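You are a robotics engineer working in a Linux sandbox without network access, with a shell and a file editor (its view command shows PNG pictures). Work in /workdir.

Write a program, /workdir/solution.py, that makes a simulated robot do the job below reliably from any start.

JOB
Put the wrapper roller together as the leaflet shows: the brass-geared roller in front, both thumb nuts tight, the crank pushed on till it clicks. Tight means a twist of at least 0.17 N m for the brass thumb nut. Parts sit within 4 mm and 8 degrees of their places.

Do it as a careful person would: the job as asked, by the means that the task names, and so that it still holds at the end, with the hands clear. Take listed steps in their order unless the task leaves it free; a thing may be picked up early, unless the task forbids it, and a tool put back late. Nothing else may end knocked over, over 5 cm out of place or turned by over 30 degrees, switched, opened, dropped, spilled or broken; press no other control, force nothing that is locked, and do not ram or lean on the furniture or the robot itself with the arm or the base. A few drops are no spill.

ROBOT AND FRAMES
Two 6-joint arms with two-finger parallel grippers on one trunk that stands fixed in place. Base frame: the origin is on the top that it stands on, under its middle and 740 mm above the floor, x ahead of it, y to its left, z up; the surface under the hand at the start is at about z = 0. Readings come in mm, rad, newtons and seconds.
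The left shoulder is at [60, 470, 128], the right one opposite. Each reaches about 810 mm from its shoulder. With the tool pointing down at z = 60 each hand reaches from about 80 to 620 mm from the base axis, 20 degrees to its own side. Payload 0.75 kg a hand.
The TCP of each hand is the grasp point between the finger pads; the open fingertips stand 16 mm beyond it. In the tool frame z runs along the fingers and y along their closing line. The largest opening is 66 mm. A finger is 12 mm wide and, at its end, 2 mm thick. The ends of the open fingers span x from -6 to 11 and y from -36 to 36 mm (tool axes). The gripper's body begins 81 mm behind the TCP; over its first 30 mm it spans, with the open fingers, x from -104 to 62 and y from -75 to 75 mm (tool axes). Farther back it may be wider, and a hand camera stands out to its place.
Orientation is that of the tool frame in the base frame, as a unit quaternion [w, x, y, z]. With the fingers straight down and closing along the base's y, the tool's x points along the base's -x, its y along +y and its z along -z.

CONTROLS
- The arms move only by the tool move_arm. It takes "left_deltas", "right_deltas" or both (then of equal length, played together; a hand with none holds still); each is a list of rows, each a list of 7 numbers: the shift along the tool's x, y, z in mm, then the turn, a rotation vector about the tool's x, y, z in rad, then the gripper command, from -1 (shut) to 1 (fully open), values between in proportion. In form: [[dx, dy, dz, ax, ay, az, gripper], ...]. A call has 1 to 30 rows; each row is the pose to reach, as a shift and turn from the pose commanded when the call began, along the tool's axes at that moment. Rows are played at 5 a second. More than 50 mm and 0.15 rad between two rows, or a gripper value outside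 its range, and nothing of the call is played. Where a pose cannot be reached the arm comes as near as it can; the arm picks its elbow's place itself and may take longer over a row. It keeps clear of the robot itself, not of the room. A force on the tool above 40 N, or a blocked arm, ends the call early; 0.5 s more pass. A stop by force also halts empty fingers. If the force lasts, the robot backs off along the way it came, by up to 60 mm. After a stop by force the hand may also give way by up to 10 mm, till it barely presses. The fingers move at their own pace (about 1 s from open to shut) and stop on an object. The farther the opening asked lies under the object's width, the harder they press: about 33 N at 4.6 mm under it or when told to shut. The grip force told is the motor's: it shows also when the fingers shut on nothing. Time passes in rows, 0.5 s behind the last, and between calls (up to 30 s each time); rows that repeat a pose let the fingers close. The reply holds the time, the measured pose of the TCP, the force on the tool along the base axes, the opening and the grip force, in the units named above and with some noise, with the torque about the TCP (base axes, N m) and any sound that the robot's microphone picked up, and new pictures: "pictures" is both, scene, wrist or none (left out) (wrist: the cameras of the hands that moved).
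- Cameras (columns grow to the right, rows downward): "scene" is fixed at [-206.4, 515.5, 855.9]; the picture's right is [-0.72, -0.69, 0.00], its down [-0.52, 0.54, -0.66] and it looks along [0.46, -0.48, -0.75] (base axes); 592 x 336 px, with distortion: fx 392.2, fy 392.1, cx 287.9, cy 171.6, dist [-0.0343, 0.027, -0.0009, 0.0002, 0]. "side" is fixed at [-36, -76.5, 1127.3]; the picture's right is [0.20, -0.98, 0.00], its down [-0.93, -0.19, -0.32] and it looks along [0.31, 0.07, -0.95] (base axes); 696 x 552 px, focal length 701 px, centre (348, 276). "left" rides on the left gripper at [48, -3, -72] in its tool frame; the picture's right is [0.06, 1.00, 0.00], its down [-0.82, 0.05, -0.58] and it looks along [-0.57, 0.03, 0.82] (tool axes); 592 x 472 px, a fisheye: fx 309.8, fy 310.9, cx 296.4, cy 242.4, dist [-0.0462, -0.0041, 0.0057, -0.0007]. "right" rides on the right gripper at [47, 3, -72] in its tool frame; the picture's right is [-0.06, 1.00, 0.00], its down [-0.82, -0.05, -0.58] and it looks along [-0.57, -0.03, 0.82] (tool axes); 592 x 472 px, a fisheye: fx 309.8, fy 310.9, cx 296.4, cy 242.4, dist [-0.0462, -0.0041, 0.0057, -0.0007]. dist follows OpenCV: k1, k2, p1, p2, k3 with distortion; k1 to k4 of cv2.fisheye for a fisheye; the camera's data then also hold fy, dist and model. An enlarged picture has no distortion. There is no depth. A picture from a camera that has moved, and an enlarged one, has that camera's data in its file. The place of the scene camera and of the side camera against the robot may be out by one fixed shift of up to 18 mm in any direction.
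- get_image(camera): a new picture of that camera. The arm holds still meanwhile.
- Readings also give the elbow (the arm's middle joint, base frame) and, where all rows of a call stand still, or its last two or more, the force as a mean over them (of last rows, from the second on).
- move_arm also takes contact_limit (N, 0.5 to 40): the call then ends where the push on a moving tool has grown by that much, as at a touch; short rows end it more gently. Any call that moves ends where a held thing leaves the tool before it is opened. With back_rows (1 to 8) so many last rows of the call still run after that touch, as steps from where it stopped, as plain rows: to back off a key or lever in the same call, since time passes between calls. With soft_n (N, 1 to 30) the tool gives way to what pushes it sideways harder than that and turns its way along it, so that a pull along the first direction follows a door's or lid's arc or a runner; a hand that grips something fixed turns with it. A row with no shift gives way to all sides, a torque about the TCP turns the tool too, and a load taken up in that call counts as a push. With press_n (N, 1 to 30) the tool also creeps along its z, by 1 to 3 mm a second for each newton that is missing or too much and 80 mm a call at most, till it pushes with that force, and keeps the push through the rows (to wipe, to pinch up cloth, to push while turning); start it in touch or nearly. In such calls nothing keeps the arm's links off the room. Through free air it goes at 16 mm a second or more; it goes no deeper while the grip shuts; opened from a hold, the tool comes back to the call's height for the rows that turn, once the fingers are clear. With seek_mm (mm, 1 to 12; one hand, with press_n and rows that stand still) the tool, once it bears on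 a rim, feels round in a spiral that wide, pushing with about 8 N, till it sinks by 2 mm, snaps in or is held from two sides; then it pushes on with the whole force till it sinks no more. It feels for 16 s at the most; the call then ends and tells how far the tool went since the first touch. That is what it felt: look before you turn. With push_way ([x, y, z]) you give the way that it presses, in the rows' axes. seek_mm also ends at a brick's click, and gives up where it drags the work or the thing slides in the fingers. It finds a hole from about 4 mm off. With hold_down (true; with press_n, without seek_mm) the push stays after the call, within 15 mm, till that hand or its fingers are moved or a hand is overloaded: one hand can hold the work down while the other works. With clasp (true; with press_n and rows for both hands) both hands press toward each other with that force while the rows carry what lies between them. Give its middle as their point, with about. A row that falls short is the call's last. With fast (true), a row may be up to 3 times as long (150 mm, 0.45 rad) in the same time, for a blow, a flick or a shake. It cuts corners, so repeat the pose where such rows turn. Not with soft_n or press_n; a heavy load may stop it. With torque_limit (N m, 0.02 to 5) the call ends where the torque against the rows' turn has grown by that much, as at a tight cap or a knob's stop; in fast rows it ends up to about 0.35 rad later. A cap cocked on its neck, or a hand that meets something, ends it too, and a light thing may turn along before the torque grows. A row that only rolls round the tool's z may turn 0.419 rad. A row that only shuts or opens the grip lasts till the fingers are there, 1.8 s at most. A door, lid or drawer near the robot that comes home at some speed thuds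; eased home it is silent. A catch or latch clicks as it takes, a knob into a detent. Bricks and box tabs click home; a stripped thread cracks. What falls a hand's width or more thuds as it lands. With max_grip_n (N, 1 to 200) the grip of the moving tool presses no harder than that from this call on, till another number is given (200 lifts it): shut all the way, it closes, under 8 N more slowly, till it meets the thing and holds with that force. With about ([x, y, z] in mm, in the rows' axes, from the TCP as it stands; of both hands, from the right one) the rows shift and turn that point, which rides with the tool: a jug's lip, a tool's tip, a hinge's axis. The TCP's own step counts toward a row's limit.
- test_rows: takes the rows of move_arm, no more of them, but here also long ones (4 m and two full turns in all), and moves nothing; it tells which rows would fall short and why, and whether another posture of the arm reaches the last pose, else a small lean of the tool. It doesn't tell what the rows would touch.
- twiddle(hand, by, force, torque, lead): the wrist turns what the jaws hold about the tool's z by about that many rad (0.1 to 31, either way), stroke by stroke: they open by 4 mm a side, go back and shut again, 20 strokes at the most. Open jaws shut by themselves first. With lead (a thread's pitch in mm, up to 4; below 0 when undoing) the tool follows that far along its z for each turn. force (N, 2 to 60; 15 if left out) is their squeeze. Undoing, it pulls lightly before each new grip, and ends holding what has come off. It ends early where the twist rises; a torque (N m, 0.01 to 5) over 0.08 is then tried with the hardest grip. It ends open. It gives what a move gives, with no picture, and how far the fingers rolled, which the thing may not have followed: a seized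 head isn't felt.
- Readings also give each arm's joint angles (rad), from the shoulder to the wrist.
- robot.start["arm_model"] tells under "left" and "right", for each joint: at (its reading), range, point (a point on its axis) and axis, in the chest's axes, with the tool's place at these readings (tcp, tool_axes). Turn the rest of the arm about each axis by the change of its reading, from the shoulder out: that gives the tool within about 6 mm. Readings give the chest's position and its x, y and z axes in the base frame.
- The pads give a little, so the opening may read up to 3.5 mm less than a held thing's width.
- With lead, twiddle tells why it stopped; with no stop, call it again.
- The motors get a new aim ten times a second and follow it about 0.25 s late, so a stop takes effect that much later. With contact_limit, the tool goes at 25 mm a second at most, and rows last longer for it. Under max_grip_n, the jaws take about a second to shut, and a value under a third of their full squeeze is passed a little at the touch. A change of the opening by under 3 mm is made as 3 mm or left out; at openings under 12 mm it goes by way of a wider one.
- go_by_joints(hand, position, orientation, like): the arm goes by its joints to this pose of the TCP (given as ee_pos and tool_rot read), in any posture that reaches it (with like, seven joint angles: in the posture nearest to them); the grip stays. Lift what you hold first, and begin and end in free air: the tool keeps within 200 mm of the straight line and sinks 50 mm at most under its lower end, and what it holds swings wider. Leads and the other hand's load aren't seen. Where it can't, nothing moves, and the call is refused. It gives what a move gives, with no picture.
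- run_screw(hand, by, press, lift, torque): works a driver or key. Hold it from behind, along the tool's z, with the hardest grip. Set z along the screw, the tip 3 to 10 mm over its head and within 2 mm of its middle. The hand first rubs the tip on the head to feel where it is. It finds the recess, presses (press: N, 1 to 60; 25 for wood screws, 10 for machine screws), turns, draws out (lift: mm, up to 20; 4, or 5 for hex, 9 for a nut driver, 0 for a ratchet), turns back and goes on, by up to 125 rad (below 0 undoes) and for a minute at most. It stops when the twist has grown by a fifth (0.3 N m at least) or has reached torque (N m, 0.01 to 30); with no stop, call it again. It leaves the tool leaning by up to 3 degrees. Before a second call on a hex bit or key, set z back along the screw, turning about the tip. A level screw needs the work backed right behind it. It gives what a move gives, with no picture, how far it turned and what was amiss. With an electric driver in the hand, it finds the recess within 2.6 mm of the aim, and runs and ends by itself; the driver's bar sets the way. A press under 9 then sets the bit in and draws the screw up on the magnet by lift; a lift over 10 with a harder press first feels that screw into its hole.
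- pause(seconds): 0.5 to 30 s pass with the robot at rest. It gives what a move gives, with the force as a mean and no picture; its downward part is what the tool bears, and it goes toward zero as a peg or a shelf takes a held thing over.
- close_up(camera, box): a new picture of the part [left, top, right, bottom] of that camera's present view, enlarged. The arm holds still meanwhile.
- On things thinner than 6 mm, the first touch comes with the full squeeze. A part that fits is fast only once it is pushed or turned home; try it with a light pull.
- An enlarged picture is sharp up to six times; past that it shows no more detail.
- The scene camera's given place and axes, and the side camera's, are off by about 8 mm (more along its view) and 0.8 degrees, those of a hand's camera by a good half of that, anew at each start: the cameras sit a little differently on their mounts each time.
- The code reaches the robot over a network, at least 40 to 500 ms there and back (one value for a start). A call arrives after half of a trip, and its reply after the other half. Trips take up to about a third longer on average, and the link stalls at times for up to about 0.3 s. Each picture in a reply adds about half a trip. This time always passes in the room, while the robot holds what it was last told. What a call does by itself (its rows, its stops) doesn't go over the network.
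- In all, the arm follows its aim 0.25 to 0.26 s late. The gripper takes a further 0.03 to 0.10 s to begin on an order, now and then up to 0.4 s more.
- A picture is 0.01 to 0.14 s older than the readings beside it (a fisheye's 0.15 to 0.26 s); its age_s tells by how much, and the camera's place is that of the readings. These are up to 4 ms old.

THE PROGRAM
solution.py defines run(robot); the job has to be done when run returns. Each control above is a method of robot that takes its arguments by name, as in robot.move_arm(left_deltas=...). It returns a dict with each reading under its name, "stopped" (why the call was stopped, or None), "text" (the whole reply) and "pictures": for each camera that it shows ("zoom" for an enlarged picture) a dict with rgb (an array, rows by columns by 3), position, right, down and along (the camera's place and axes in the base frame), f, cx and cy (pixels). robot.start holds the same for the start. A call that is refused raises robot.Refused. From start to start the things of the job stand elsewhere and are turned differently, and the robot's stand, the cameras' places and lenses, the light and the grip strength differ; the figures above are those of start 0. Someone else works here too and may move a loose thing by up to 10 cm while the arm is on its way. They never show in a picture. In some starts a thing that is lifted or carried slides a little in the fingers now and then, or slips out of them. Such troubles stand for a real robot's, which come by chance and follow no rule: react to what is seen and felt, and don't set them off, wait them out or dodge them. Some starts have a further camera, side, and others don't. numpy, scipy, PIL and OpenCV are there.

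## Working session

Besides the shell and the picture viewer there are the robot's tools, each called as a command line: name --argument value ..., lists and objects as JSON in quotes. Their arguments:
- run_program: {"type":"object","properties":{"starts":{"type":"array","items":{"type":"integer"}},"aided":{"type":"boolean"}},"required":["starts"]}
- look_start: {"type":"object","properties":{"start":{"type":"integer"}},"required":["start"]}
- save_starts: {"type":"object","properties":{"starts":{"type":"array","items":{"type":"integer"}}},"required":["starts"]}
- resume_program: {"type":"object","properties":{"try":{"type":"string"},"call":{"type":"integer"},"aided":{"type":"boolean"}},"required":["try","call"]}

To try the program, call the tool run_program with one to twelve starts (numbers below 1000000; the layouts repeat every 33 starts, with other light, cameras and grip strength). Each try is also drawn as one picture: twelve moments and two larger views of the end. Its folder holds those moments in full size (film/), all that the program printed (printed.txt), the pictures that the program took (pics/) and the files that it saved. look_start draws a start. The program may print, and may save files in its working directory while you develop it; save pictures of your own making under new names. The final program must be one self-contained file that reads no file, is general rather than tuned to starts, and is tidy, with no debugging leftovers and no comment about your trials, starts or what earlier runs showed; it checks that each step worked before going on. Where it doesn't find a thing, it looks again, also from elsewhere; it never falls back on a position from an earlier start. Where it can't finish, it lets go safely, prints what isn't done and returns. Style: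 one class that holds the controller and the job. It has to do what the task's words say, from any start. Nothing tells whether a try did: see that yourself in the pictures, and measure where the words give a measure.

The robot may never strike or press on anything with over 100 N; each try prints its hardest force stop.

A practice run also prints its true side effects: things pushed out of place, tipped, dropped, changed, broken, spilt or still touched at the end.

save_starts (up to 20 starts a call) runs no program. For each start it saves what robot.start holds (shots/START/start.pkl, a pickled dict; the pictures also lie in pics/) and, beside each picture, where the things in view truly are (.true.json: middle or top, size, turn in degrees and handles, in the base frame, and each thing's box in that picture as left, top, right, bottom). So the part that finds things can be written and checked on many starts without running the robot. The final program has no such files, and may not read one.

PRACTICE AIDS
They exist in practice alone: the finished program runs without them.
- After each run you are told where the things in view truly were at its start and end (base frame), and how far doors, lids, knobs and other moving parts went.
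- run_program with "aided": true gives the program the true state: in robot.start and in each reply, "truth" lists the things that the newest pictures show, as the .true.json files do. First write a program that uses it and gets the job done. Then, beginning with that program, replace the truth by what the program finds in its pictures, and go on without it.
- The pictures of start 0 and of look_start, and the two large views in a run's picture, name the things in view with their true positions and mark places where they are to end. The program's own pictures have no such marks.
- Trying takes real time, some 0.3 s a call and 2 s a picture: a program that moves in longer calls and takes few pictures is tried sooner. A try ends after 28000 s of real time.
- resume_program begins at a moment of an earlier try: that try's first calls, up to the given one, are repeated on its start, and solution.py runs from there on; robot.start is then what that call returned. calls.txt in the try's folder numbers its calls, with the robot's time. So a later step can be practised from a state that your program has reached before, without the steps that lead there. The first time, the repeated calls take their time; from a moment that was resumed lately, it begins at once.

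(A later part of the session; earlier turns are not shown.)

View /workdir/v/m.png

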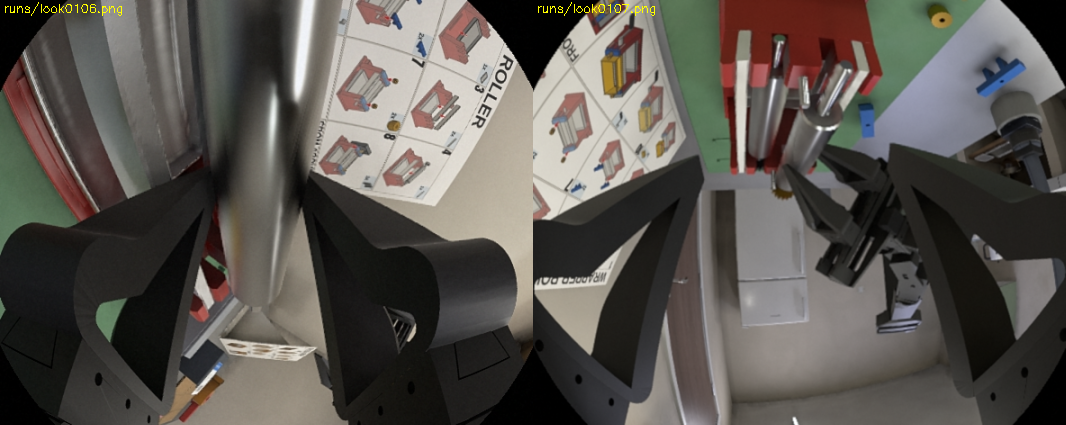

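```bash
cd /workdir && ls && ls src tools && wc -l src/*.py solution.py && diff final_064.py solution.py | head
```

```text
__pycache__
final_039.py
final_049.py
final_057.py
final_061.py
final_064.py
pics
runs
shots
solution.py
src
src_036
src_038
src_042
src_044
src_048
src_057b
src_061
start0
tools
v
src:
a_geometry.py
b_parts.py
c_vision.py
c_wsearch.py
d_arm.py
e_control.py
f_plan.py
g_handle.py

tools:
__pycache__
bartest.py
bartrack.py
bearings.py
bearings_all.py
build.py
dev.py
droptest.py
ed.py
frommark.py
harness.py
lg
lib.py
losttest.py
main_dev.py
main_stuck.py
main_twist.py
main_twist2.py
mont.py
offline.py
params.py
parts_param.py
plantest.py
pm.py
resttest.py
searchtest.py
shapefit.py
show.py
sumry
truth.py
unused.py
   191 src/a_geometry.py
   211 src/b_parts.py
   226 src/c_vision.py
   181 src/c_wsearch.py
   113 src/d_arm.py
   520 src/e_control.py
   123 src/f_plan.py
   623 src/g_handle.py
  2151 solution.py
  4339 total
```

```bash
cd /workdir && cat src/a_geometry.py src/b_parts.py
```

```text
import functools
import itertools
from types import SimpleNamespace

import cv2
import numpy as np
from scipy.linalg import block_diag
from scipy.optimize import linprog
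from scipy.spatial import ConvexHull
from scipy.spatial.transform import Rotation

# ---------------------------------------------------------------- poses (4 x 4, mm and rad)

X, Y, Z = np.eye(3)
DEG = np.pi / 180


def unit(v):
    v = np.asarray(v, float)
    return v / (np.linalg.norm(v, axis=-1, keepdims=True) + 1e-12)


def turn(vector):
    return cv2.Rodrigues(np.asarray(vector, float))[0]


def turn_of(matrix):
    return Rotation.from_matrix(matrix).as_rotvec()


def pose(place=(0, 0, 0), axes=np.eye(3)):
    m = np.eye(4)
    m[:3, :3], m[:3, 3] = axes, place
    return m


def inverse(m):
    return pose(-m[:3, :3].T @ m[:3, 3], m[:3, :3].T)


def apply(m, points):
    return np.asarray(points, float) @ m[:3, :3].T + m[:3, 3]


def moved(m, shift):
    return pose(m[:3, 3] + shift, m[:3, :3])


def step(twist):
    return pose(twist[:3], turn(twist[3:]))


def twist_of(m):
    return np.r_[m[:3, 3], turn_of(m[:3, :3])]


def adjoint(m):
    axes = m[:3, :3]
    return np.block([[axes, np.cross(m[:3, 3], axes.T).T], [np.zeros((3, 3)), axes]])


def spread(mm, degrees):
    """Covariance of a pose from its standard deviations along and about its own axes."""
    return np.diag(np.r_[np.ones(3) * mm, np.ones(3) * degrees * DEG] ** 2)


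# ---------------------------------------------------------------- shapes: unions of convex solids

def box(xs, ys, zs):
    return np.array(list(itertools.product(xs, ys, zs)), float)


def prism(profile, ys):
    """A convex (x, z) profile drawn out along y."""
    return np.array([(x, y, z) for x, z in profile for y in ys], float)


def ring(axis, at, radius, centre=(0, 0, 0), sides=32):
    angle = np.arange(sides) * 2 * np.pi / sides
    points = np.c_[np.full(sides, at), radius * np.cos(angle), radius * np.sin(angle)]
    return np.roll(points, axis, axis=1) + centre


def barrel(axis, profile, centre=(0, 0, 0), sides=32):
    """A convex solid of revolution from (place along the axis, radius) pairs."""
    return np.vstack([ring(axis, at, radius, centre, sides) for at, radius in profile])


def rounded(x, y, radius, z):
    """Corners of a level rectangle with rounded corners."""
    angle = np.concatenate([np.linspace(k, k + 1, 5) for k in range(4)]) * np.pi / 2
    centres = np.repeat([(1, 1), (-1, 1), (-1, -1), (1, -1)], 5, axis=0) * (x - radius, y - radius)
    return np.c_[centres + radius * np.c_[np.cos(angle), np.sin(angle)], np.full(20, z)]


def depth_in(form, points):
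    """How deep each point lies in the shape; below zero outside."""
    heights = points @ form.planes[:, :3].T + form.planes[:, 3]
    return -np.maximum.reduceat(heights, form.starts, axis=1).min(axis=1)


def shape(solids, marks=(), colour=None, pitch=1.5):
    """Planes for hiding and collision, and points along the visible edges for fitting.

    marks are (closed loop, face normal) pairs for the rims of holes."""
    planes, edges, corners = [], [], []
    for points in solids:
        hull, first = ConvexHull(points), sum(map(len, corners))
        normals = hull.equations[:, :3]
        planes.append(np.unique(hull.equations.round(5), axis=0))
        corners.append(points)
        for face, k in np.ndindex(hull.neighbors.shape):
            other = hull.neighbors[face, k]
            if other > face and normals[face] @ normals[other] < 0.9999:
                edges.append((*(np.delete(hull.simplices[face], k) + first), normals[face], normals[other]))
    solid_corners = np.vstack(corners)
    for loop, normal in marks:
        first = sum(map(len, corners))
        corners.append(loop)
        edges += [(first + k, first + (k + 1) % len(loop), normal, normal) for k in range(len(loop))]
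    form = SimpleNamespace(planes=np.vstack(planes), starts=np.cumsum([0] + [len(p) for p in planes[:-1]]),
                           corners=solid_corners, low=solid_corners.min(axis=0), high=solid_corners.max(axis=0),
                           solids=solids, colour=colour, vertices=np.vstack(corners))
    tail, head, one, two = (np.array(column) for column in zip(*edges))
    span = form.vertices[head] - form.vertices[tail]
    length = np.linalg.norm(span, axis=1)
    count = np.maximum(1, np.round(length / pitch)).astype(int)
    edge = np.repeat(np.arange(len(count)), count)
    share = np.concatenate([(np.arange(n) + 0.5) / n for n in count])
    points = form.vertices[tail[edge]] + span[edge] * share[:, None]
    one, two = one[edge].astype(float), two[edge].astype(float)
    cosine = np.sum(one * two, axis=1, keepdims=True)
    into_one, into_two = unit(one * cosine - two), unit(two * cosine - one)
    hidden_one = depth_in(form, points + 0.3 * into_one + 0.05 * one) > 0
    hidden_two = depth_in(form, points + 0.3 * into_two + 0.05 * two) > 0
    bare = np.where(hidden_one[:, None], two, one)
    beyond = points - 0.3 * np.where(hidden_one[:, None], into_two, into_one)
    joint = hidden_one | hidden_two
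    crease = depth_in(form, beyond + 0.1 * bare) > 0
    keep = ~joint | (crease & ~(hidden_one & hidden_two))
    form.smooth = ((cosine[:, 0] > 0.93) & (cosine[:, 0] < 0.99999))[keep]
    form.worth = np.where(form.smooth & (length[edge] > 100)[keep], 0.25, 1)
    form.one = np.where(joint[:, None], bare, one)[keep]
    form.two = np.where(joint[:, None], bare, two)[keep]
    form.points, form.along, form.length = points[keep], unit(span)[edge][keep], (length / count)[edge][keep]
    form.rank = np.arange(keep.sum()) * 0.618034 % 1
    form.probes = np.vstack([solid_corners, form.points[form.rank * 4 < form.length]])
    form.centre, form.radius = (form.low + form.high) / 2, np.linalg.norm(form.high - form.low) / 2
    form.link = (tail[edge][keep], head[edge][keep], share[keep])  # DEV
    return form


def first_hit(form, origin, rays):
    """Distance along each unit ray to where it enters the shape; infinite for a miss."""
    with np.errstate(divide='ignore', invalid='ignore'):
        a, b = (form.low - origin) / rays, (form.high - origin) / rays
        near = np.minimum(a, b).max(axis=1) < np.maximum(a, b).min(axis=1)
        slope = (rays[near] @ form.planes[:, :3].T).astype(np.float32)
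        reach = (-(form.planes[:, :3] @ origin + form.planes[:, 3] + 0.04)).astype(np.float32) / slope
    enter = np.maximum.reduceat(np.where(slope < 0, reach, -np.inf), form.starts, axis=1)
    leave = np.minimum.reduceat(np.where(slope >= 0, reach, np.inf), form.starts, axis=1)
    distance = np.full(len(rays), np.inf)
    distance[near] = np.where((enter < leave) & (enter > 0), enter, np.inf).min(axis=1, initial=np.inf)
    return distance



def clearance(bodies, others, enough=20.0):
    """The least gap between two lists of (shape, pose) pairs, counted up to enough; below zero where they overlap."""
    least = enough
    if not others:
        return least
    places = np.array([there for _, there in others])
    lows, highs = np.array([other.low for other, _ in others]), np.array([other.high for other, _ in others])
    for form, place in bodies:
        centres = np.einsum('ni,nij->nj', apply(place, form.centre) - places[:, :3, 3], places[:, :3, :3])
        gaps = np.linalg.norm(centres - np.clip(centres, lows, highs), axis=1) - form.radius
        for k in np.flatnonzero(gaps < least):
            other, seen = others[k][0], inverse(places[k]) @ place
            for source, solid, shift in ((form, other, seen), (other, form, inverse(seen))):
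                points = apply(shift, source.probes)
                points = points[np.all((points > solid.low - least) & (points < solid.high + least), axis=1)]
                if len(points):
                    least = min(least, -depth_in(solid, points).max())
            if least < -8:
                return least
    return least


def lowest(form, place):
    return apply(place, form.corners)[:, 2].min()


# ---------------------------------------------------------------- the frame, the board and the hand (mm)

BOARD_TOP, FRAME_FLOOR, CHEEK_TOP, STUD_TOP = 8.0, 20.0, 123.0, 146.0
STUD_Y, THREAD, ROLLER_X, ROLLER_Z, BAR_X, BAR_Z, HUB_LENGTH = 90.0, 5.9, 15.6, 98.0, 38.1, 105.0, 27.0
FINGER_TIP, PAD_X, WIDEST = 16.0, 3.5, 66.0
BOTH = (1, -1)


def frame_solids():
    solids = [box((-65, 65), (-110, 138), (10, FRAME_FLOOR)), box((-49, 49), (129, 134.3), (FRAME_FLOOR, 35.7))]
    for s in BOTH:
        ys = (s * 78.1, s * 102.1)
        solids.append(prism([(-60, FRAME_FLOOR), (60, FRAME_FLOOR), (52.1, 90), (-52.1, 90)], ys))
        for a, b in ((-52.1, -42.7), (-33.5, -21.1), (-10.2, 10.2), (21.1, 33.5), (42.7, 52.1)):
            solids.append(prism([(a, 90), (b, 90), (b, CHEEK_TOP - 3.3), (b - 1.8, CHEEK_TOP), (a + 1.8, CHEEK_TOP),
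                                 (a, CHEEK_TOP - 3.3)], ys))
        solids += [box((t * 10.2, t * 21.1), ys, (90, 93)) for t in BOTH]
        solids.append(box((s * 52, s * 56.5), (-50, 50), (FRAME_FLOOR, 24.5)))
        solids.append(box((s * 43.2, s * 47.8), (102.1, 130), (FRAME_FLOOR, 32.3)))
    return solids


def holder_solids():
    """The pairs of low posts on the board that keep bars and rollers."""
    rows = [(x, -290, 70, 5, 22) for x in (55, 100)] + [(x, 285, 50, 16, 18) for x in (5, 75)]
    return [box((x + s * near, x + s * (near + 6)), (y + t * apart - 6, y + t * apart + 6), (BOARD_TOP, top))
            for x, y, apart, near, top in rows for s in BOTH for t in BOTH]


def leaflet_shape(ends, set_back=0):
    return shape([prism([(114 + set_back, -30), (340, -30), (240, 270), (205 + set_back, 270)], ends)], pitch=15)


def finger_solids(side):
    """The tapering end of a finger, then the rest of it."""
    neck = box((-19.5, 19), (5.05, 24.8), (-36,))
    solids = [np.vstack([box((-1.4, 8.6), (0.05, 1.8), (FINGER_TIP,)), neck]),
              barrel(1, [(5, 13), (27.5, 13)], (16, 0, -47), 12),
              np.vstack([neck, box((-28, 20), (6.5, 28.5), (-60,)), box((-20, 20), (7.5, 28.5), (-80,))])]
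    return [solid * (1, side, 1) for solid in solids]


def finger_place(side, gap):
    return pose((0, side * gap / 2, 0))


FRAME = shape(frame_solids(), colour='red')
STUDS = shape([barrel(2, [(CHEEK_TOP, 3), (STUD_TOP, 3)], (0, s * STUD_Y, 0), 20) for s in BOTH])
BOARD = shape([box((-185, 125), (-420, 420), (0, BOARD_TOP))], colour='green', pitch=3)
HOLDERS = shape(holder_solids(), pitch=4)
# The leaflet stands somewhere within LEAFLET, behind the board; wherever that is, it fills LEAFLET_CORE.
LEAFLET, LEAFLET_CORE = leaflet_shape((-230, 290)), leaflet_shape((-140, 195), 6)
FINGER_ENDS = {side: shape(finger_solids(side)[:1], colour='dark', pitch=0.7) for side in BOTH}
FINGER_ROOTS = {side: shape(finger_solids(side)[1:], pitch=4) for side in BOTH}
RAIL = shape([box((-20, 20), (-75, 75), (-108, -79))], pitch=8)
PALM = shape([*RAIL.solids, box((40, 64), (-25, 25), (-95, -70)), box((0, 62), (-25, 25), (-115, -85)),
              prism([(0, -146), (-106, -146), (-106, -82), (-85, -84), (-55, -90), (0, -90)], (-24, 24)),
              box((-35, 35), (-35, 35), (-225, -100))], pitch=8)


def hand_bodies(tool, gap):
    fingers = [(forms[side], tool @ finger_place(side, gap)) for forms in (FINGER_ENDS, FINGER_ROOTS) for side in BOTH]
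    return fingers + [(PALM, tool)]


# ---------------------------------------------------------------- the parts, each in the axes it has when assembled

INTERIM = 5  # from this cost on, a hold only serves to lay a part down anew
HALF_TURNS = [pose(axes=turn(axis * np.pi)) for axis in (0 * Z, Z, X, Y)]


def grasps(point, closing, toward, depth, width, leans, cost=0.0):
    """Tool poses on a part: the fingertips go depth beyond point, leaning by so many degrees about the closing line."""
    found = []
    for lean, side in itertools.product(leans, BOTH):
        z, y = turn(unit(closing) * lean * DEG) @ unit(toward), side * unit(closing)
        x = np.cross(y, z)
        tip = point + unit(toward) * (depth - 5 * abs(np.sin(lean * DEG)))
        found.append(SimpleNamespace(tool=pose(tip - FINGER_TIP * z - PAD_X * x, np.c_[x, y, z]), width=width,
                                     cost=cost + abs(lean) / 40))
    return found


def fan(most, stride=15):
    return np.arange(-most, most + 1, stride)


def turns_about(axis, degrees):
    return [pose(axes=turn(axis * angle * DEG)) for angle in degrees]


def kind(name, form, holds, seats, alike, tumbles, route, slack, **particulars):
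    """A sort of part.

    alike are the turns that leave it as it was, tumbles are those by which it may come to rest, on its feet.
    It comes to a seat by way of the offsets in route, within slack mm of them, turned by one of turns and then by
    poise, and may be let go up to drop mm short of it; swing is the cost of a radian of that turn. The opened fingers
    first go up by rise mm, lest they drag a neighbour along. It counts as seated within leeway mm. spin is the axis of
    a round one, tints are the colours of its solids, twins the turns after which it looks the same from above. order
    is the cost of passing over a free seat."""
    holds = [SimpleNamespace(tool=flip @ hold.tool, width=hold.width, cost=hold.cost)
             for hold in holds for flip in alike]
    rests = [pose(axes=turn(np.asarray(tumble) * DEG)) for tumble in tumbles]
    usual = dict(feet=form.probes, turns=alike, poise=pose(), drop=0, rise=0, swing=0, leeway=3.4, spin=None,
                 tints=[form.colour] * len(form.solids), twins=[pose()], order=0.5)
    return SimpleNamespace(name=name, form=form, bulk=shape([form.corners], pitch=3), holds=holds, alike=alike,
                           rests=[moved(rest, -Z * lowest(form, rest)) for rest in rests],
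                           seats=[pose(seat) for seat in seats], route=np.array(route, float), slack=slack,
                           **{**usual, **particulars})


def pan_kind():
    form = shape([np.vstack([rounded(49.5, 75.5, 7, 19.3), rounded(48.5, 74.5, 7, 0)])])
    holds = [hold for y in (0, 15, -15, 30, -30)
             for hold in grasps((49, y, 20), X, -Z, 13, 2, fan(30, 10), abs(y) / 30)]
    return kind('pan', form, holds, [(-0.5, 0, FRAME_FLOOR + 0.7)], HALF_TURNS[:2], [0 * X], [(-112, 0, 40), 15 * Z],
                1.3, drop=6, tints=['pale'])


def bar_kind():
    """A bar that lay flat comes in with a level hand, which a bar in front would stop, so the rear seat is first."""
    form = shape([box((-4.1, 4.1), (-102, 102), (-15, 15))], colour='pale')
    holds = [hold for y in (0, 20, -20, 40, -40) for hold in grasps((0, y, 15), X, -Z, 19, 8, fan(45), abs(y) / 60)]
    holds += [hold for y in (0, 25, -25, 55, -55, 90, -90)
              for hold in grasps((4, y, 0), Z, -X, 6.5, 30, fan(30), 1 + abs(y) / 40)]
    return kind('bar', form, holds, [(s * BAR_X, 0, BAR_Z) for s in BOTH], HALF_TURNS, [0 * X, 90 * Y],
                [40 * Z], 1.0, drop=15, leeway=2.5, order=5)


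def roller_kind(name, end, x, gear_colour):
    form = shape([barrel(1, [(-75.5, 14), (-74.5, 15), (74.5, 15), (75.5, 14)]),
                  barrel(1, [(end, 5), (-75.5, 5)], sides=24), barrel(1, [(75.5, 5), (106, 5)], sides=24),
                  barrel(1, [(106, 16), (115, 16)])])
    holds = [hold for y in (5, 20, -10) for hold in grasps((0, y, 0), X, -Z, 5.5, 30, fan(40, 10), abs(y - 5) / 30)]
    holds += [hold for roll in (turn(Y * 25 * DEG), turn(-Y * 25 * DEG))
              for hold in grasps(5 * Y, roll @ X, roll @ -Z, 5.5, 30, fan(40, 20), 2)]
    return kind(name, form, holds, [(x, 0, ROLLER_Z)], HALF_TURNS[:1], [0 * X], [40 * Z], 1.2, drop=30, rise=8,
                turns=turns_about(Y, fan(30)), spin=Y, tints=['pale', None, None, gear_colour],
                feet=barrel(1, [(-75, 16.7), (75, 16.7)], sides=31))


def block_kind():
    legs = [prism([(s * 10.9, 19.2), (s * 20.5, 19.2), (s * 20.5, 1.5), (s * 18.5, 0), (s * 12.9, 0), (s * 10.9, 1.5)],
                  (-10, 10)) for s in BOTH]
    form = shape([box((-46, 46), (-10, 10), (19.2, 29))] + legs, [(ring(2, 29, 3.7, sides=16), Z)], 'blue')
    holds = [hold for x in (0, 15, -15) for hold in grasps((x, 0, 29), Y, -Z, 9, 20, fan(30), abs(x) / 60)]
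    holds += [hold for x in (34, -34) for hold in grasps((x, 10, 24.1), Z, -Y, 13, 10, fan(45), 1)]
    holds += [hold for lean in (40, 50) for hold in grasps((0, 0, 9), X, turn(X * lean * DEG) @ Z, 4, 41, [0], INTERIM)]
    return kind('block', form, holds, [(0, s * STUD_Y, CHEEK_TOP - 18.6) for s in BOTH], HALF_TURNS[:2],
                [0 * X, 90 * X, 180 * X], [31 * Z], 0.7, drop=12)


def nut_kind():
    form = shape([barrel(2, [(5, 11.6), (18, 11.6)]), barrel(2, [(0, 7.6), (5, 7.6)])],
                 [(ring(2, 18, 3.1, sides=16), Z)], pitch=1)
    holds = [SimpleNamespace(tool=pose(11 * Z, turn(X * np.pi) @ turn(Y * lean * DEG)) @ pose(-9 * Z), width=23,
                             cost=abs(lean) / 8) for lean in (0, 4, -4, 8, -8, 13, -13)]
    holds += [hold for lean in (40, 50, 90, 130, 140)
              for hold in grasps((0, 0, 11.5), Y, turn(Y * lean * DEG) @ -Z, 4.5, 23, [0], 3 if lean < 60 else INTERIM)]
    return kind('nut', form, holds, [(0, s * STUD_Y, CHEEK_TOP + 10.2 + THREAD) for s in BOTH],
                turns_about(Z, range(0, 360, 30)), [0 * X, 90 * X, 180 * X], [14 * Z], 0.6, drop=3, spin=Z,
                tints=['yellow', 'yellow'])


def guard_kind():
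    form = shape([box((-42, 42), (10, 12), (0, 100)), box((-40, 40), (-12, 10), (98, 100))]
                 + [box((s * 40, s * 42), (-12, 10), (0, 100)) for s in BOTH], colour='pale')
    holds = [hold for x in (38, -38) for hold in grasps((x, 0, 100), Y, -Z, 10, 24, fan(45))]
    holds += [hold for s in BOTH for hold in grasps((s * 41, -12, 50), X, Y, 16, 2, fan(60), 2)]
    return kind('guard', form, holds, [(0, 115.5, FRAME_FLOOR)], HALF_TURNS[:1],
                [0 * X, -90 * X, 90 * X, 90 * Y, -90 * Y], [(0, 18, 40), (0, 0.3, 23)], 0.9, drop=12,
                poise=pose(axes=turn(-3.5 * DEG * X)), twins=HALF_TURNS[:2])


def hopper_kind():
    solids = []
    for s in BOTH:
        solids += [box((-47, 47), (s * 73.3, s * 76.5), (8.6, 44)), box((s * 44, s * 47), (-73, 73), (0, 10)),
                   prism([(s * 14.3, 8.6), (s * 17.8, 8.6), (s * 47, 42.4), (s * 43.2, 42.4)], (-73.3, 73.3))]
    slope = unit((29, 0, 33.8))
    holds = [hold for y in (0, 20, -20)
             for hold in grasps((45.1, y, 42.4), np.cross(slope, Y), -slope, 20, 3, fan(45), abs(y) / 40)]
    return kind('hopper', shape(solids, colour='yellow'), holds, [(0, 0, 111.4)], HALF_TURNS[:2], [0 * X],
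                [48 * Z, 18 * Z], 1.2)


def crank_kind():
    form = shape([barrel(1, [(-HUB_LENGTH, 11), (0, 11)]), box((-6.5, 6.5), (-26.7, -22.5), (-61.5, -8)),
                  barrel(1, [(-85, 9), (-84, 10), (-27.7, 10), (-26.7, 9)], (0, 0, -57))])
    lever = [(shape(form.solids[1:2], pitch=0.7), pose())]
    holds = [hold for s in BOTH for y in (-6, -7.5)
             for hold in grasps((0, y, 0), Z, s * X, 6.5, 22, (15 * s, 20 * s, 25 * s))
             if clearance(hand_bodies(hold.tool, 30), lever) > 1]
    holds += [hold for lean in (40, -40, 50, -50, 60, -60)
              for hold in grasps((0, -62, -57), Z, turn(Z * lean * DEG) @ Y, 4, 20, [0], INTERIM)]
    holds += grasps((0, -85, -57), X, Y, 25, 20, fan(24, 24), INTERIM)
    return kind('crank', form, holds, [(-ROLLER_X, -104, ROLLER_Z)], HALF_TURNS[:1], [-90 * Y, 90 * Y, -66 * X],
                [-26 * Y], 0.7, turns=turns_about(Y, fan(90)), swing=2, spin=Y, tints=['pale', None, 'grey'])


PAN, BAR, BLOCK, NUT, GUARD, HOPPER, CRANK = (make() for make in (pan_kind, bar_kind, block_kind, nut_kind, guard_kind,
                                                                  hopper_kind, crank_kind))
IDLER, DRIVE = roller_kind('idler', -101.5, ROLLER_X, 'grey'), roller_kind('drive roller', -123.5, -ROLLER_X, 'yellow')
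EDGE_HOLDS = [hold for y in (0, 25, -25, 50, -50) for hold in grasps((0, y, 15), X, -Z, 8, 8, fan(45), abs(y) / 60)]
STAND = kind('frame', FRAME, [], [], HALF_TURNS[:1], [0 * X], [], 0)
LEAFLET_ORDER = (PAN, BAR, IDLER, DRIVE, BLOCK, NUT, GUARD, HOPPER, CRANK)
SEARCH_ORDER = (HOPPER, BLOCK, DRIVE, IDLER, NUT, CRANK, PAN, GUARD, BAR)
```

```bash
cd /workdir && cat src/c_wsearch.py src/f_plan.py
```

```text
# ---------------------------------------------------------------- searching the table for a part

CELL, LEVEL, BEARINGS = 2.5, 4.0, 8


def ground(board, points, margin=0):
    """Height of the table or the board under points, as if the board were larger by margin."""
    inside = apply(inverse(board.pose), points)[..., :2]
    return BOARD_TOP * np.all((inside > BOARD.low[:2] - margin) & (inside < BOARD.high[:2] + margin), axis=-1)


def free_range(view, screens):
    """For every fourth pixel of a fisheye picture, how far one sees before the hand or a screen is in the way."""
    rows, columns = view.rgb.shape[:2]
    x, y = np.meshgrid((np.arange(0, columns, 4) + 0.5 - view.cx) / view.f,
                       (np.arange(0, rows, 4) + 0.5 - view.cy) / view.fy)
    angles = np.linspace(0, 1.55, 60)
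    radius = np.hypot(x, y) + 1e-9
    angle = np.interp(radius, angles * np.polyval([*view.dist[3::-1], 1], angles ** 2), angles)
    rays = np.dstack([x * np.sin(angle) / radius, y * np.sin(angle) / radius, np.cos(angle)]).reshape(-1, 3)
    distance = hit_distance(view, rays @ camera_of(view)[:3, :3].T, screens).reshape(x.shape)
    return cv2.erode(np.minimum(distance, 2000).astype(np.float32), np.ones((3, 3)))


def search_area(views, board, low, high, screens=()):
    """A grid on the table that the pictures get laid onto, level by level."""
    xs, ys = np.arange(low[0], high[0], CELL), np.arange(low[1], high[1], CELL)
    grid = np.stack(np.meshgrid(xs, ys, 0.0, indexing='ij'), -1)[:, :, 0]
    grid[..., 2] = BOARD_TOP if board is None else cv2.blur(ground(board, grid), (17, 17))
    return SimpleNamespace(views=views, ranges=[free_range(view, screens) for view in views], grid=grid, layers={})


def layer(area, level):
    """Maps of one level over the grid: edges by their bearing, and colours; means over the pictures that see there."""
    if level not in area.layers:
        maps, total = {}, np.full(area.grid.shape[:2], 0.03, np.float32)
        for view, free in zip(area.views, area.ranges):
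            points = area.grid + Z * level * LEVEL
            local = apply(inverse(camera_of(view)), points)
            spots, distance = pixels(view, local), np.linalg.norm(local, axis=-1)
            steep = (camera_of(view)[2, 3] - points[..., 2]) / distance
            seen = in_picture(view, spots, 4) & (distance < sample(free, spots / 4))
            weight = (seen * ramp(steep, 0.5, 0.9) * (300 / np.maximum(distance, 200)) ** 2).astype(np.float32)
            flat = sample(view.soft, spots)
            grey = flat.mean(axis=2, keepdims=True)
            channels = np.dstack([grey, 1.7 * (flat - grey)])
            dx, dy = (cv2.Sobel(channels, cv2.CV_32F, *order) / 4 for order in ((0, 1), (1, 0)))
            cosine, sine = np.sum(dx * dx - dy * dy, axis=2), np.sum(2 * dx * dy, axis=2)
            energy = np.hypot(cosine, sine) + 1e-6
            strength = ramp(np.sqrt(energy) / (2.5 + 0.04 * grey[..., 0]), 0.7, 3.5)
            for k in range(BEARINGS):
                agree = (cosine * np.cos(2 * np.pi * k / BEARINGS) + sine * np.sin(2 * np.pi * k / BEARINGS)) / energy
                maps[k] = maps.get(k, 0.01) + weight * (strength * np.maximum(agree, 0) ** 3).astype(np.float32)
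            for colour in ('red', 'blue', 'yellow', 'pale', 'grey'):
                maps[colour] = maps.get(colour, 0.01) + weight * likeness(colour, flat)
            total += weight
        area.layers[level] = {key: np.pad((value / total * 250).astype(np.uint8), 70) for key, value in maps.items()}
    return area.layers[level]


def template(sort, rest):
    """What shows of a resting part from above: points on its upper edges with their bearings, and points by colour."""
    above = make_view(dict(rgb=np.zeros((400, 400, 3)), f=3000, cx=200, cy=200),
                      SimpleNamespace(pose=pose(3000 * Z, turn(np.pi * X))))
    edges = visible_edges(above, SimpleNamespace(form=sort.form, pose=rest), [], sort.form.radius / 12 + 2)
    upper = np.maximum(sort.form.one[edges.index] @ rest[2, :3], sort.form.two[edges.index] @ rest[2, :3]) > 0.05
    upper &= np.abs(sort.form.along[edges.index] @ rest[2, :3]) < 0.9
    lines = np.c_[apply(rest, sort.form.points[edges.index]), np.arctan2(edges.across[:, 1], edges.across[:, 0])][upper]
    corners = apply(rest, sort.form.corners)
    targets = np.random.default_rng(0).uniform(corners.min(axis=0), corners.max(axis=0), (1500, 3))
    eye = apply(inverse(rest), 3000 * Z)
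    rays = unit(apply(inverse(rest), targets) - eye)
    distance = first_hit(sort.form, eye, rays)
    hits = eye + rays[np.isfinite(distance)] * (distance[np.isfinite(distance), None] + 0.1)
    heights = hits @ sort.form.planes[:, :3].T + sort.form.planes[:, 3]
    solid = np.maximum.reduceat(heights, sort.form.starts, axis=1).argmin(axis=1)
    tint = np.array(sort.tints, object)[solid]
    return lines, {colour: hits[tint == colour][:24] for colour in set(tint) if colour}


def propped(sort):
    """The poses over level ground that a part may have when it lies on other things or leans against them."""
    found = []
    for rest in sort.rests:
        found += [moved(rest, Z * height) for height in range(8, 136, 8)]
        for axis, extent in zip((Y, X), np.ptp(apply(rest, sort.form.corners), axis=0)):
            stride = min(24 / extent, 0.3)
            for angle, sign in itertools.product(np.arange(stride, 1, stride), BOTH):
                leaning = pose(axes=turn(axis * sign * angle)) @ rest
                found.append(moved(leaning, -Z * lowest(sort.form, leaning)))
    return found


def matches(area, sort, rests):
    """Where a part, shifted and turned from one of rests, suits the maps best, as (score, pose) pairs."""
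    rows, columns = area.grid.shape[:2]

    def mean_at(points, keys):
        total = np.zeros((rows, columns), np.uint16)
        for (x, y, z), key in zip(points, keys):
            i, j = 70 + round(x / CELL), 70 + round(y / CELL)
            total += layer(area, round(z / LEVEL))[key][i:i + rows, j:j + columns]
        return total.astype(np.float32) / (250 * len(points))

    found = []
    for rest in rests:
        lines, tints = template(sort, rest)
        repeats = sum(abs((rest @ flip @ inverse(rest))[2, 2] - 1) < 1e-6 for flip in sort.alike)
        span = 2 * np.pi / repeats
        yaws = np.linspace(0, span, int(np.ceil(span * np.hypot(lines[:, 0], lines[:, 1]).max() / 5)), endpoint=False)
        best, best_yaw = np.zeros((rows, columns), np.float32), np.zeros((rows, columns))
        for yaw in yaws:
            bearings = np.round((lines[:, 3] + yaw) * BEARINGS / np.pi).astype(int) % BEARINGS
            score = mean_at(lines[:, :3] @ turn(Z * yaw).T, bearings)
            for colour, points in tints.items():
                score *= np.sqrt(mean_at(apply(pose(axes=turn(Z * yaw)) @ rest, points), [colour] * len(points)))
            best_yaw[score > best] = yaw
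            best = np.maximum(best, score)
        peaks = np.argwhere((best == cv2.dilate(best, np.ones((9, 9)))) & (best > 0.2))
        found += [(best[i, j], pose(area.grid[i, j], turn(Z * best_yaw[i, j])) @ rest) for i, j in peaks]
    return sorted(found, key=lambda match: -match[0])[:400]


def resting(sort, place, board):
    """The one or two ways in which a part comes to rest near place, the more level first, and their covariance."""
    centre = apply(place, sort.form.centre)
    ups = np.array([(rest @ flip)[2, :3] for rest in sort.rests for flip in sort.alike]) @ place[:3, :3].T
    up, found = ups[ups[:, 2].argmax()], {}
    for margin in (-3, 3):
        axes = turn(unit(np.cross(up, Z)) * np.arccos(min(up[2], 1))) @ place[:3, :3]
        for _ in range(3):
            points = (sort.feet - sort.form.centre) @ axes.T
            height, a, b = linprog(X, -np.c_[np.ones(len(points)), points[:, :2]],
                                   points[:, 2] - ground(board, points + centre, margin),
                                   bounds=[(0, None), (-0.15, 0.15), (-0.15, 0.15)]).x
            tilt, axle = np.array((b, -a, 0)), axes[:, 1] * (sort in (IDLER, DRIVE))
            axes = turn(tilt - axle * (tilt @ axle)) @ axes
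        found[round(height)] = pose((*centre[:2], height), axes) @ pose(-sort.form.centre)
    to_part = adjoint(inverse(place) @ pose(centre))
    doubt = to_part @ spread((4, 4, 0.8), (1.2, 1.2, 6)) @ to_part.T
    return sorted(found.values(), key=lambda one: -(one @ inverse(place))[2, :3] @ up), doubt


def tumbled(sort, place):
    """A round part's other ways of lying at the same spot."""
    level = (rest for rest in sort.rests if abs(rest[2, :3] @ sort.spin) < 0.5)
    rests = sort.rests + [flip @ rest for rest in level for flip in turns_about(Z, range(24, 360, 24))]
    floor = apply(place, sort.form.centre) * (1, 1, 0) + Z * lowest(sort.form, place)
    return [moved(rest, floor - apply(rest, sort.form.centre) * (1, 1, 0)) for rest in rests]


def overlaps(form, place, others):
    """Whether, seen from above, the inner part of a convex shape covers that of one of the others."""
    for other, there in others:
        for (one, here), (two, where) in itertools.permutations([(form, place), (other, there)]):
            inner = np.vstack([(one.corners - one.centre) * share for share in (0, 0.35, 0.7)])
            points = apply(here, one.centre + inner)
            points[:, 2] = min(apply(where, two.centre)[2], apply(here, one.centre)[2] + 15)
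            if depth_in(two, apply(inverse(where), points)).max() > 1:
                return True
    return False


def tint_share(views, thing, screens=()):
    """How well the pictures show a part's colours where its upper side is thought to be."""
    centred = moved(thing.pose, -thing.pose[:3, 3])
    shares = []
    for colour, points in template(thing.sort, centred)[1].items():
        points, votes = apply(thing.pose, points), [np.array([0.5])]
        for view in views:
            local = apply(inverse(camera_of(view)), points)
            spots = pixels(view, local)
            reach = hit_distance(view, unit(local) @ camera_of(view)[:3, :3].T, [thing, *screens])
            seen = in_picture(view, spots) & (reach > np.linalg.norm(local, axis=1) - 1.5)
            votes.append(likeness(colour, sample(view.soft, spots[None])[0])[seen])
        shares.append(np.concatenate(votes).mean())
    return min(shares, default=1.0)



    # ------------------------------------------------------------ choosing a hand, a hold and a way

    def access(self, arm, hold, place, route, obstacles, play):
        """The cost of having a part in this hold at place, coming or going by route, and the opening to use there.

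        play lists by how much the fingers might open, the best first."""
        tool = place @ hold.tool
        stops = [tool @ pose(-Z * BACK * share) for share in (0, 0.4, 1)] + [moved(tool, shift) for shift in route]
        postures = [readings_for(arm, stop) for stop in stops]
        if any(q is None for q in postures):
            return np.inf, None
        beside_links = [body for body in obstacles if body is not own_foot(arm.hand)]
        if clearance(link_bodies(arm.hand, postures[0]), beside_links) < 10:
            return np.inf, None
        cost = max(strain(q) for q in postures) + 2.5 * sum(apart(tool, miss) < 14 for miss in arm.misses)
        cost += (36 - clearance([(PALM, forward(arm.hand, postures[0])[0])], [own_foot(arm.hand)], 36)) / 3
        cost += 2 * (4 - clearance([(PALM, tool)], obstacles, 4))
        best = np.inf, None
        for rank, extra in enumerate(play):
            opening, room = min(hold.width + extra, WIDEST), 5.0
            for k, stop in enumerate(stops):
                bodies = hand_bodies(stop, opening if k < 3 else hold.width)
                room = min(clearance(bodies, obstacles, room), *(lowest(*body) for body in bodies))
                if room < -2:
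                    break
            else:
                cramped = (5 - room) ** 2 / 12 + 5 * max(0, 0.4 - room)
                best = min(best, (cost + 0.4 * rank + cramped, opening), key=lambda one: one[0])
                if room > 3:
                    break
        return best

    def seat_targets(self, sort):
        """The free seats of a sort, in every way round that the part can sit there."""
        taken = [thing.seat[:3, 3] for thing in self.things if thing.seat is not None]
        free = [seat for seat in sort.seats if all(np.linalg.norm(seat[:3, 3] - other) > 12 for other in taken)]
        route = sort.route @ self.frame.pose[:3, :3].T
        return [SimpleNamespace(seat=seat @ flip, places=[self.frame.pose @ seat @ flip @ sort.poise], route=route,
                                cost=sort.order * rank + sort.swing * np.linalg.norm(turn_of(flip[:3, :3])),
                                drop=sort.drop, leads_on=lambda: True)
                for rank, seat in enumerate(free) for flip in sort.turns]

    def delivery(self, arm, hold, targets, obstacles, limit=np.inf):
        """The cheapest way to leave a part held so at one of the targets; None if none is cheaper than limit.

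        Of a target's places, which differ only by the part's symmetry, that with the most upright hand is taken."""
        best = None
        for target in (target for target in targets if target.seat is None or hold.cost < INTERIM):
            way = -unit(target.route[-1])
            for drop in range(0, target.drop + 1, 3):
                if target.cost + drop / 12 >= limit:
                    break
                place = min(target.places, key=lambda one: round(one[2, :3] @ hold.tool[:3, 2], 1))
                cost, opening = self.access(arm, hold, moved(place, -way * drop), target.route + way * drop, obstacles,
                                            (14, 8, 5))
                if cost + target.cost + drop / 12 < limit and target.leads_on():
                    limit = cost + target.cost + drop / 12
                    best = SimpleNamespace(target=SimpleNamespace(**vars(target), place=place), drop=drop,
                                           opening=opening, cost=limit)
        return best

    def spot_targets(self, thing, obstacles, go_on=True):
        """Free places for a part before the frame or beside where it lay; with go_on, those from which a hand could
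        take it on to a seat. Ways of lying that have not helped so far cost more."""
        def can_take(place, options):
            return not go_on or any(self.access(arm, hold, place, [LIFT * Z], obstacles, (24, 16))[0] < 3
                                    for _, arm, hold in options)

        sort, seats, targets = thing.sort, self.seat_targets(thing.sort) * go_on, []
        onward = [(arm, hold, self.delivery(arm, hold, seats, obstacles)) for arm in self.arms for hold in sort.holds]
        onward = [(arm, hold, hold.cost + leave.cost) for arm, hold, leave in onward if leave]
        others = [body for body in obstacles if body[0] is not BOARD]
        tried = self.laid_down + [thing.origin] * (0 if go_on else 3)
        places = [self.board.pose @ pose((x, y, 0), turn(Z * yaw * DEG)) @ rest
                  for (x, y), rest, yaw in itertools.product(SPOTS, sort.rests, range(0, 360, 30))]
        places += [resting(sort, moved(thing.origin, 35 * way), self.board)[0][0] for way in (X, -X, Y, -Y)]
        for place in places:
            under = ground(self.board, apply(place, sort.form.corners))
            place = moved(place, Z * (under.max() - lowest(sort.form, place)))
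            room = clearance([(sort.bulk, place)], others, 30)
            if under.min() < under.max() or room < 10:
                continue
            options = []
            for arm, hold, cost in onward:
                tool = place @ hold.tool
                q = readings_for(arm, tool @ pose(-Z * BACK)) if tool[2, 2] < -0.5 else None
                options += [] if q is None else [(cost + strain(q), arm, hold)]
            options.sort(key=lambda option: option[0])
            if options or not go_on:
                leads_on = functools.cache(functools.partial(can_take, place, options[:3]))
                alike = [place @ flip for flip in sort.alike]
                cost = sum(option[0] for option in options[:1]) + (30 - room) / 10
                cost += sum(1 + 2 * any(apart(one, old) < 45 for one in alike) for old in tried
                            if any(one[2, :3] @ old[2, :3] > 0.9 for one in alike))
                targets.append(SimpleNamespace(seat=None, places=alike, route=np.array([20 * Z]), drop=0,
                                               leads_on=leads_on, cost=cost))
        return sorted(targets, key=lambda target: target.cost)

    def choose(self, thing, targets, obstacles):
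        """The best hand and hold for taking a part to one of the targets; None if there is none."""
        best, limit = None, np.inf
        for hold, arm in itertools.product(sorted(thing.sort.holds, key=lambda one: one.cost), self.arms):
            if hold.cost >= limit:
                break
            cost, opening = self.access(arm, hold, thing.pose, [LIFT * Z], obstacles, (24, 16, 10))
            leave = self.delivery(arm, hold, targets, obstacles, limit - hold.cost - cost) if opening else None
            if leave:
                limit = hold.cost + cost + leave.cost
                best = SimpleNamespace(arm=arm, hold=hold, opening=opening, leave=leave, cost=limit)
        return best

    def plan(self, thing, choose, may_mount=True):
        """What choose makes of a part's seats, or, if that is too awkward, of the places from which it can go on,
        or else of any free place."""
        obstacles = self.obstacles([thing])
        direct = choose(self.seat_targets(thing.sort), obstacles) if may_mount else None
        if direct and direct.cost < 10:
            return direct
        options = [option for option in (direct, choose(self.spot_targets(thing, obstacles), obstacles)) if option]
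        if not options:
            return choose(self.spot_targets(thing, obstacles, False), obstacles)
        return min(options, key=lambda option: option.cost - 2 * (option is direct))
```

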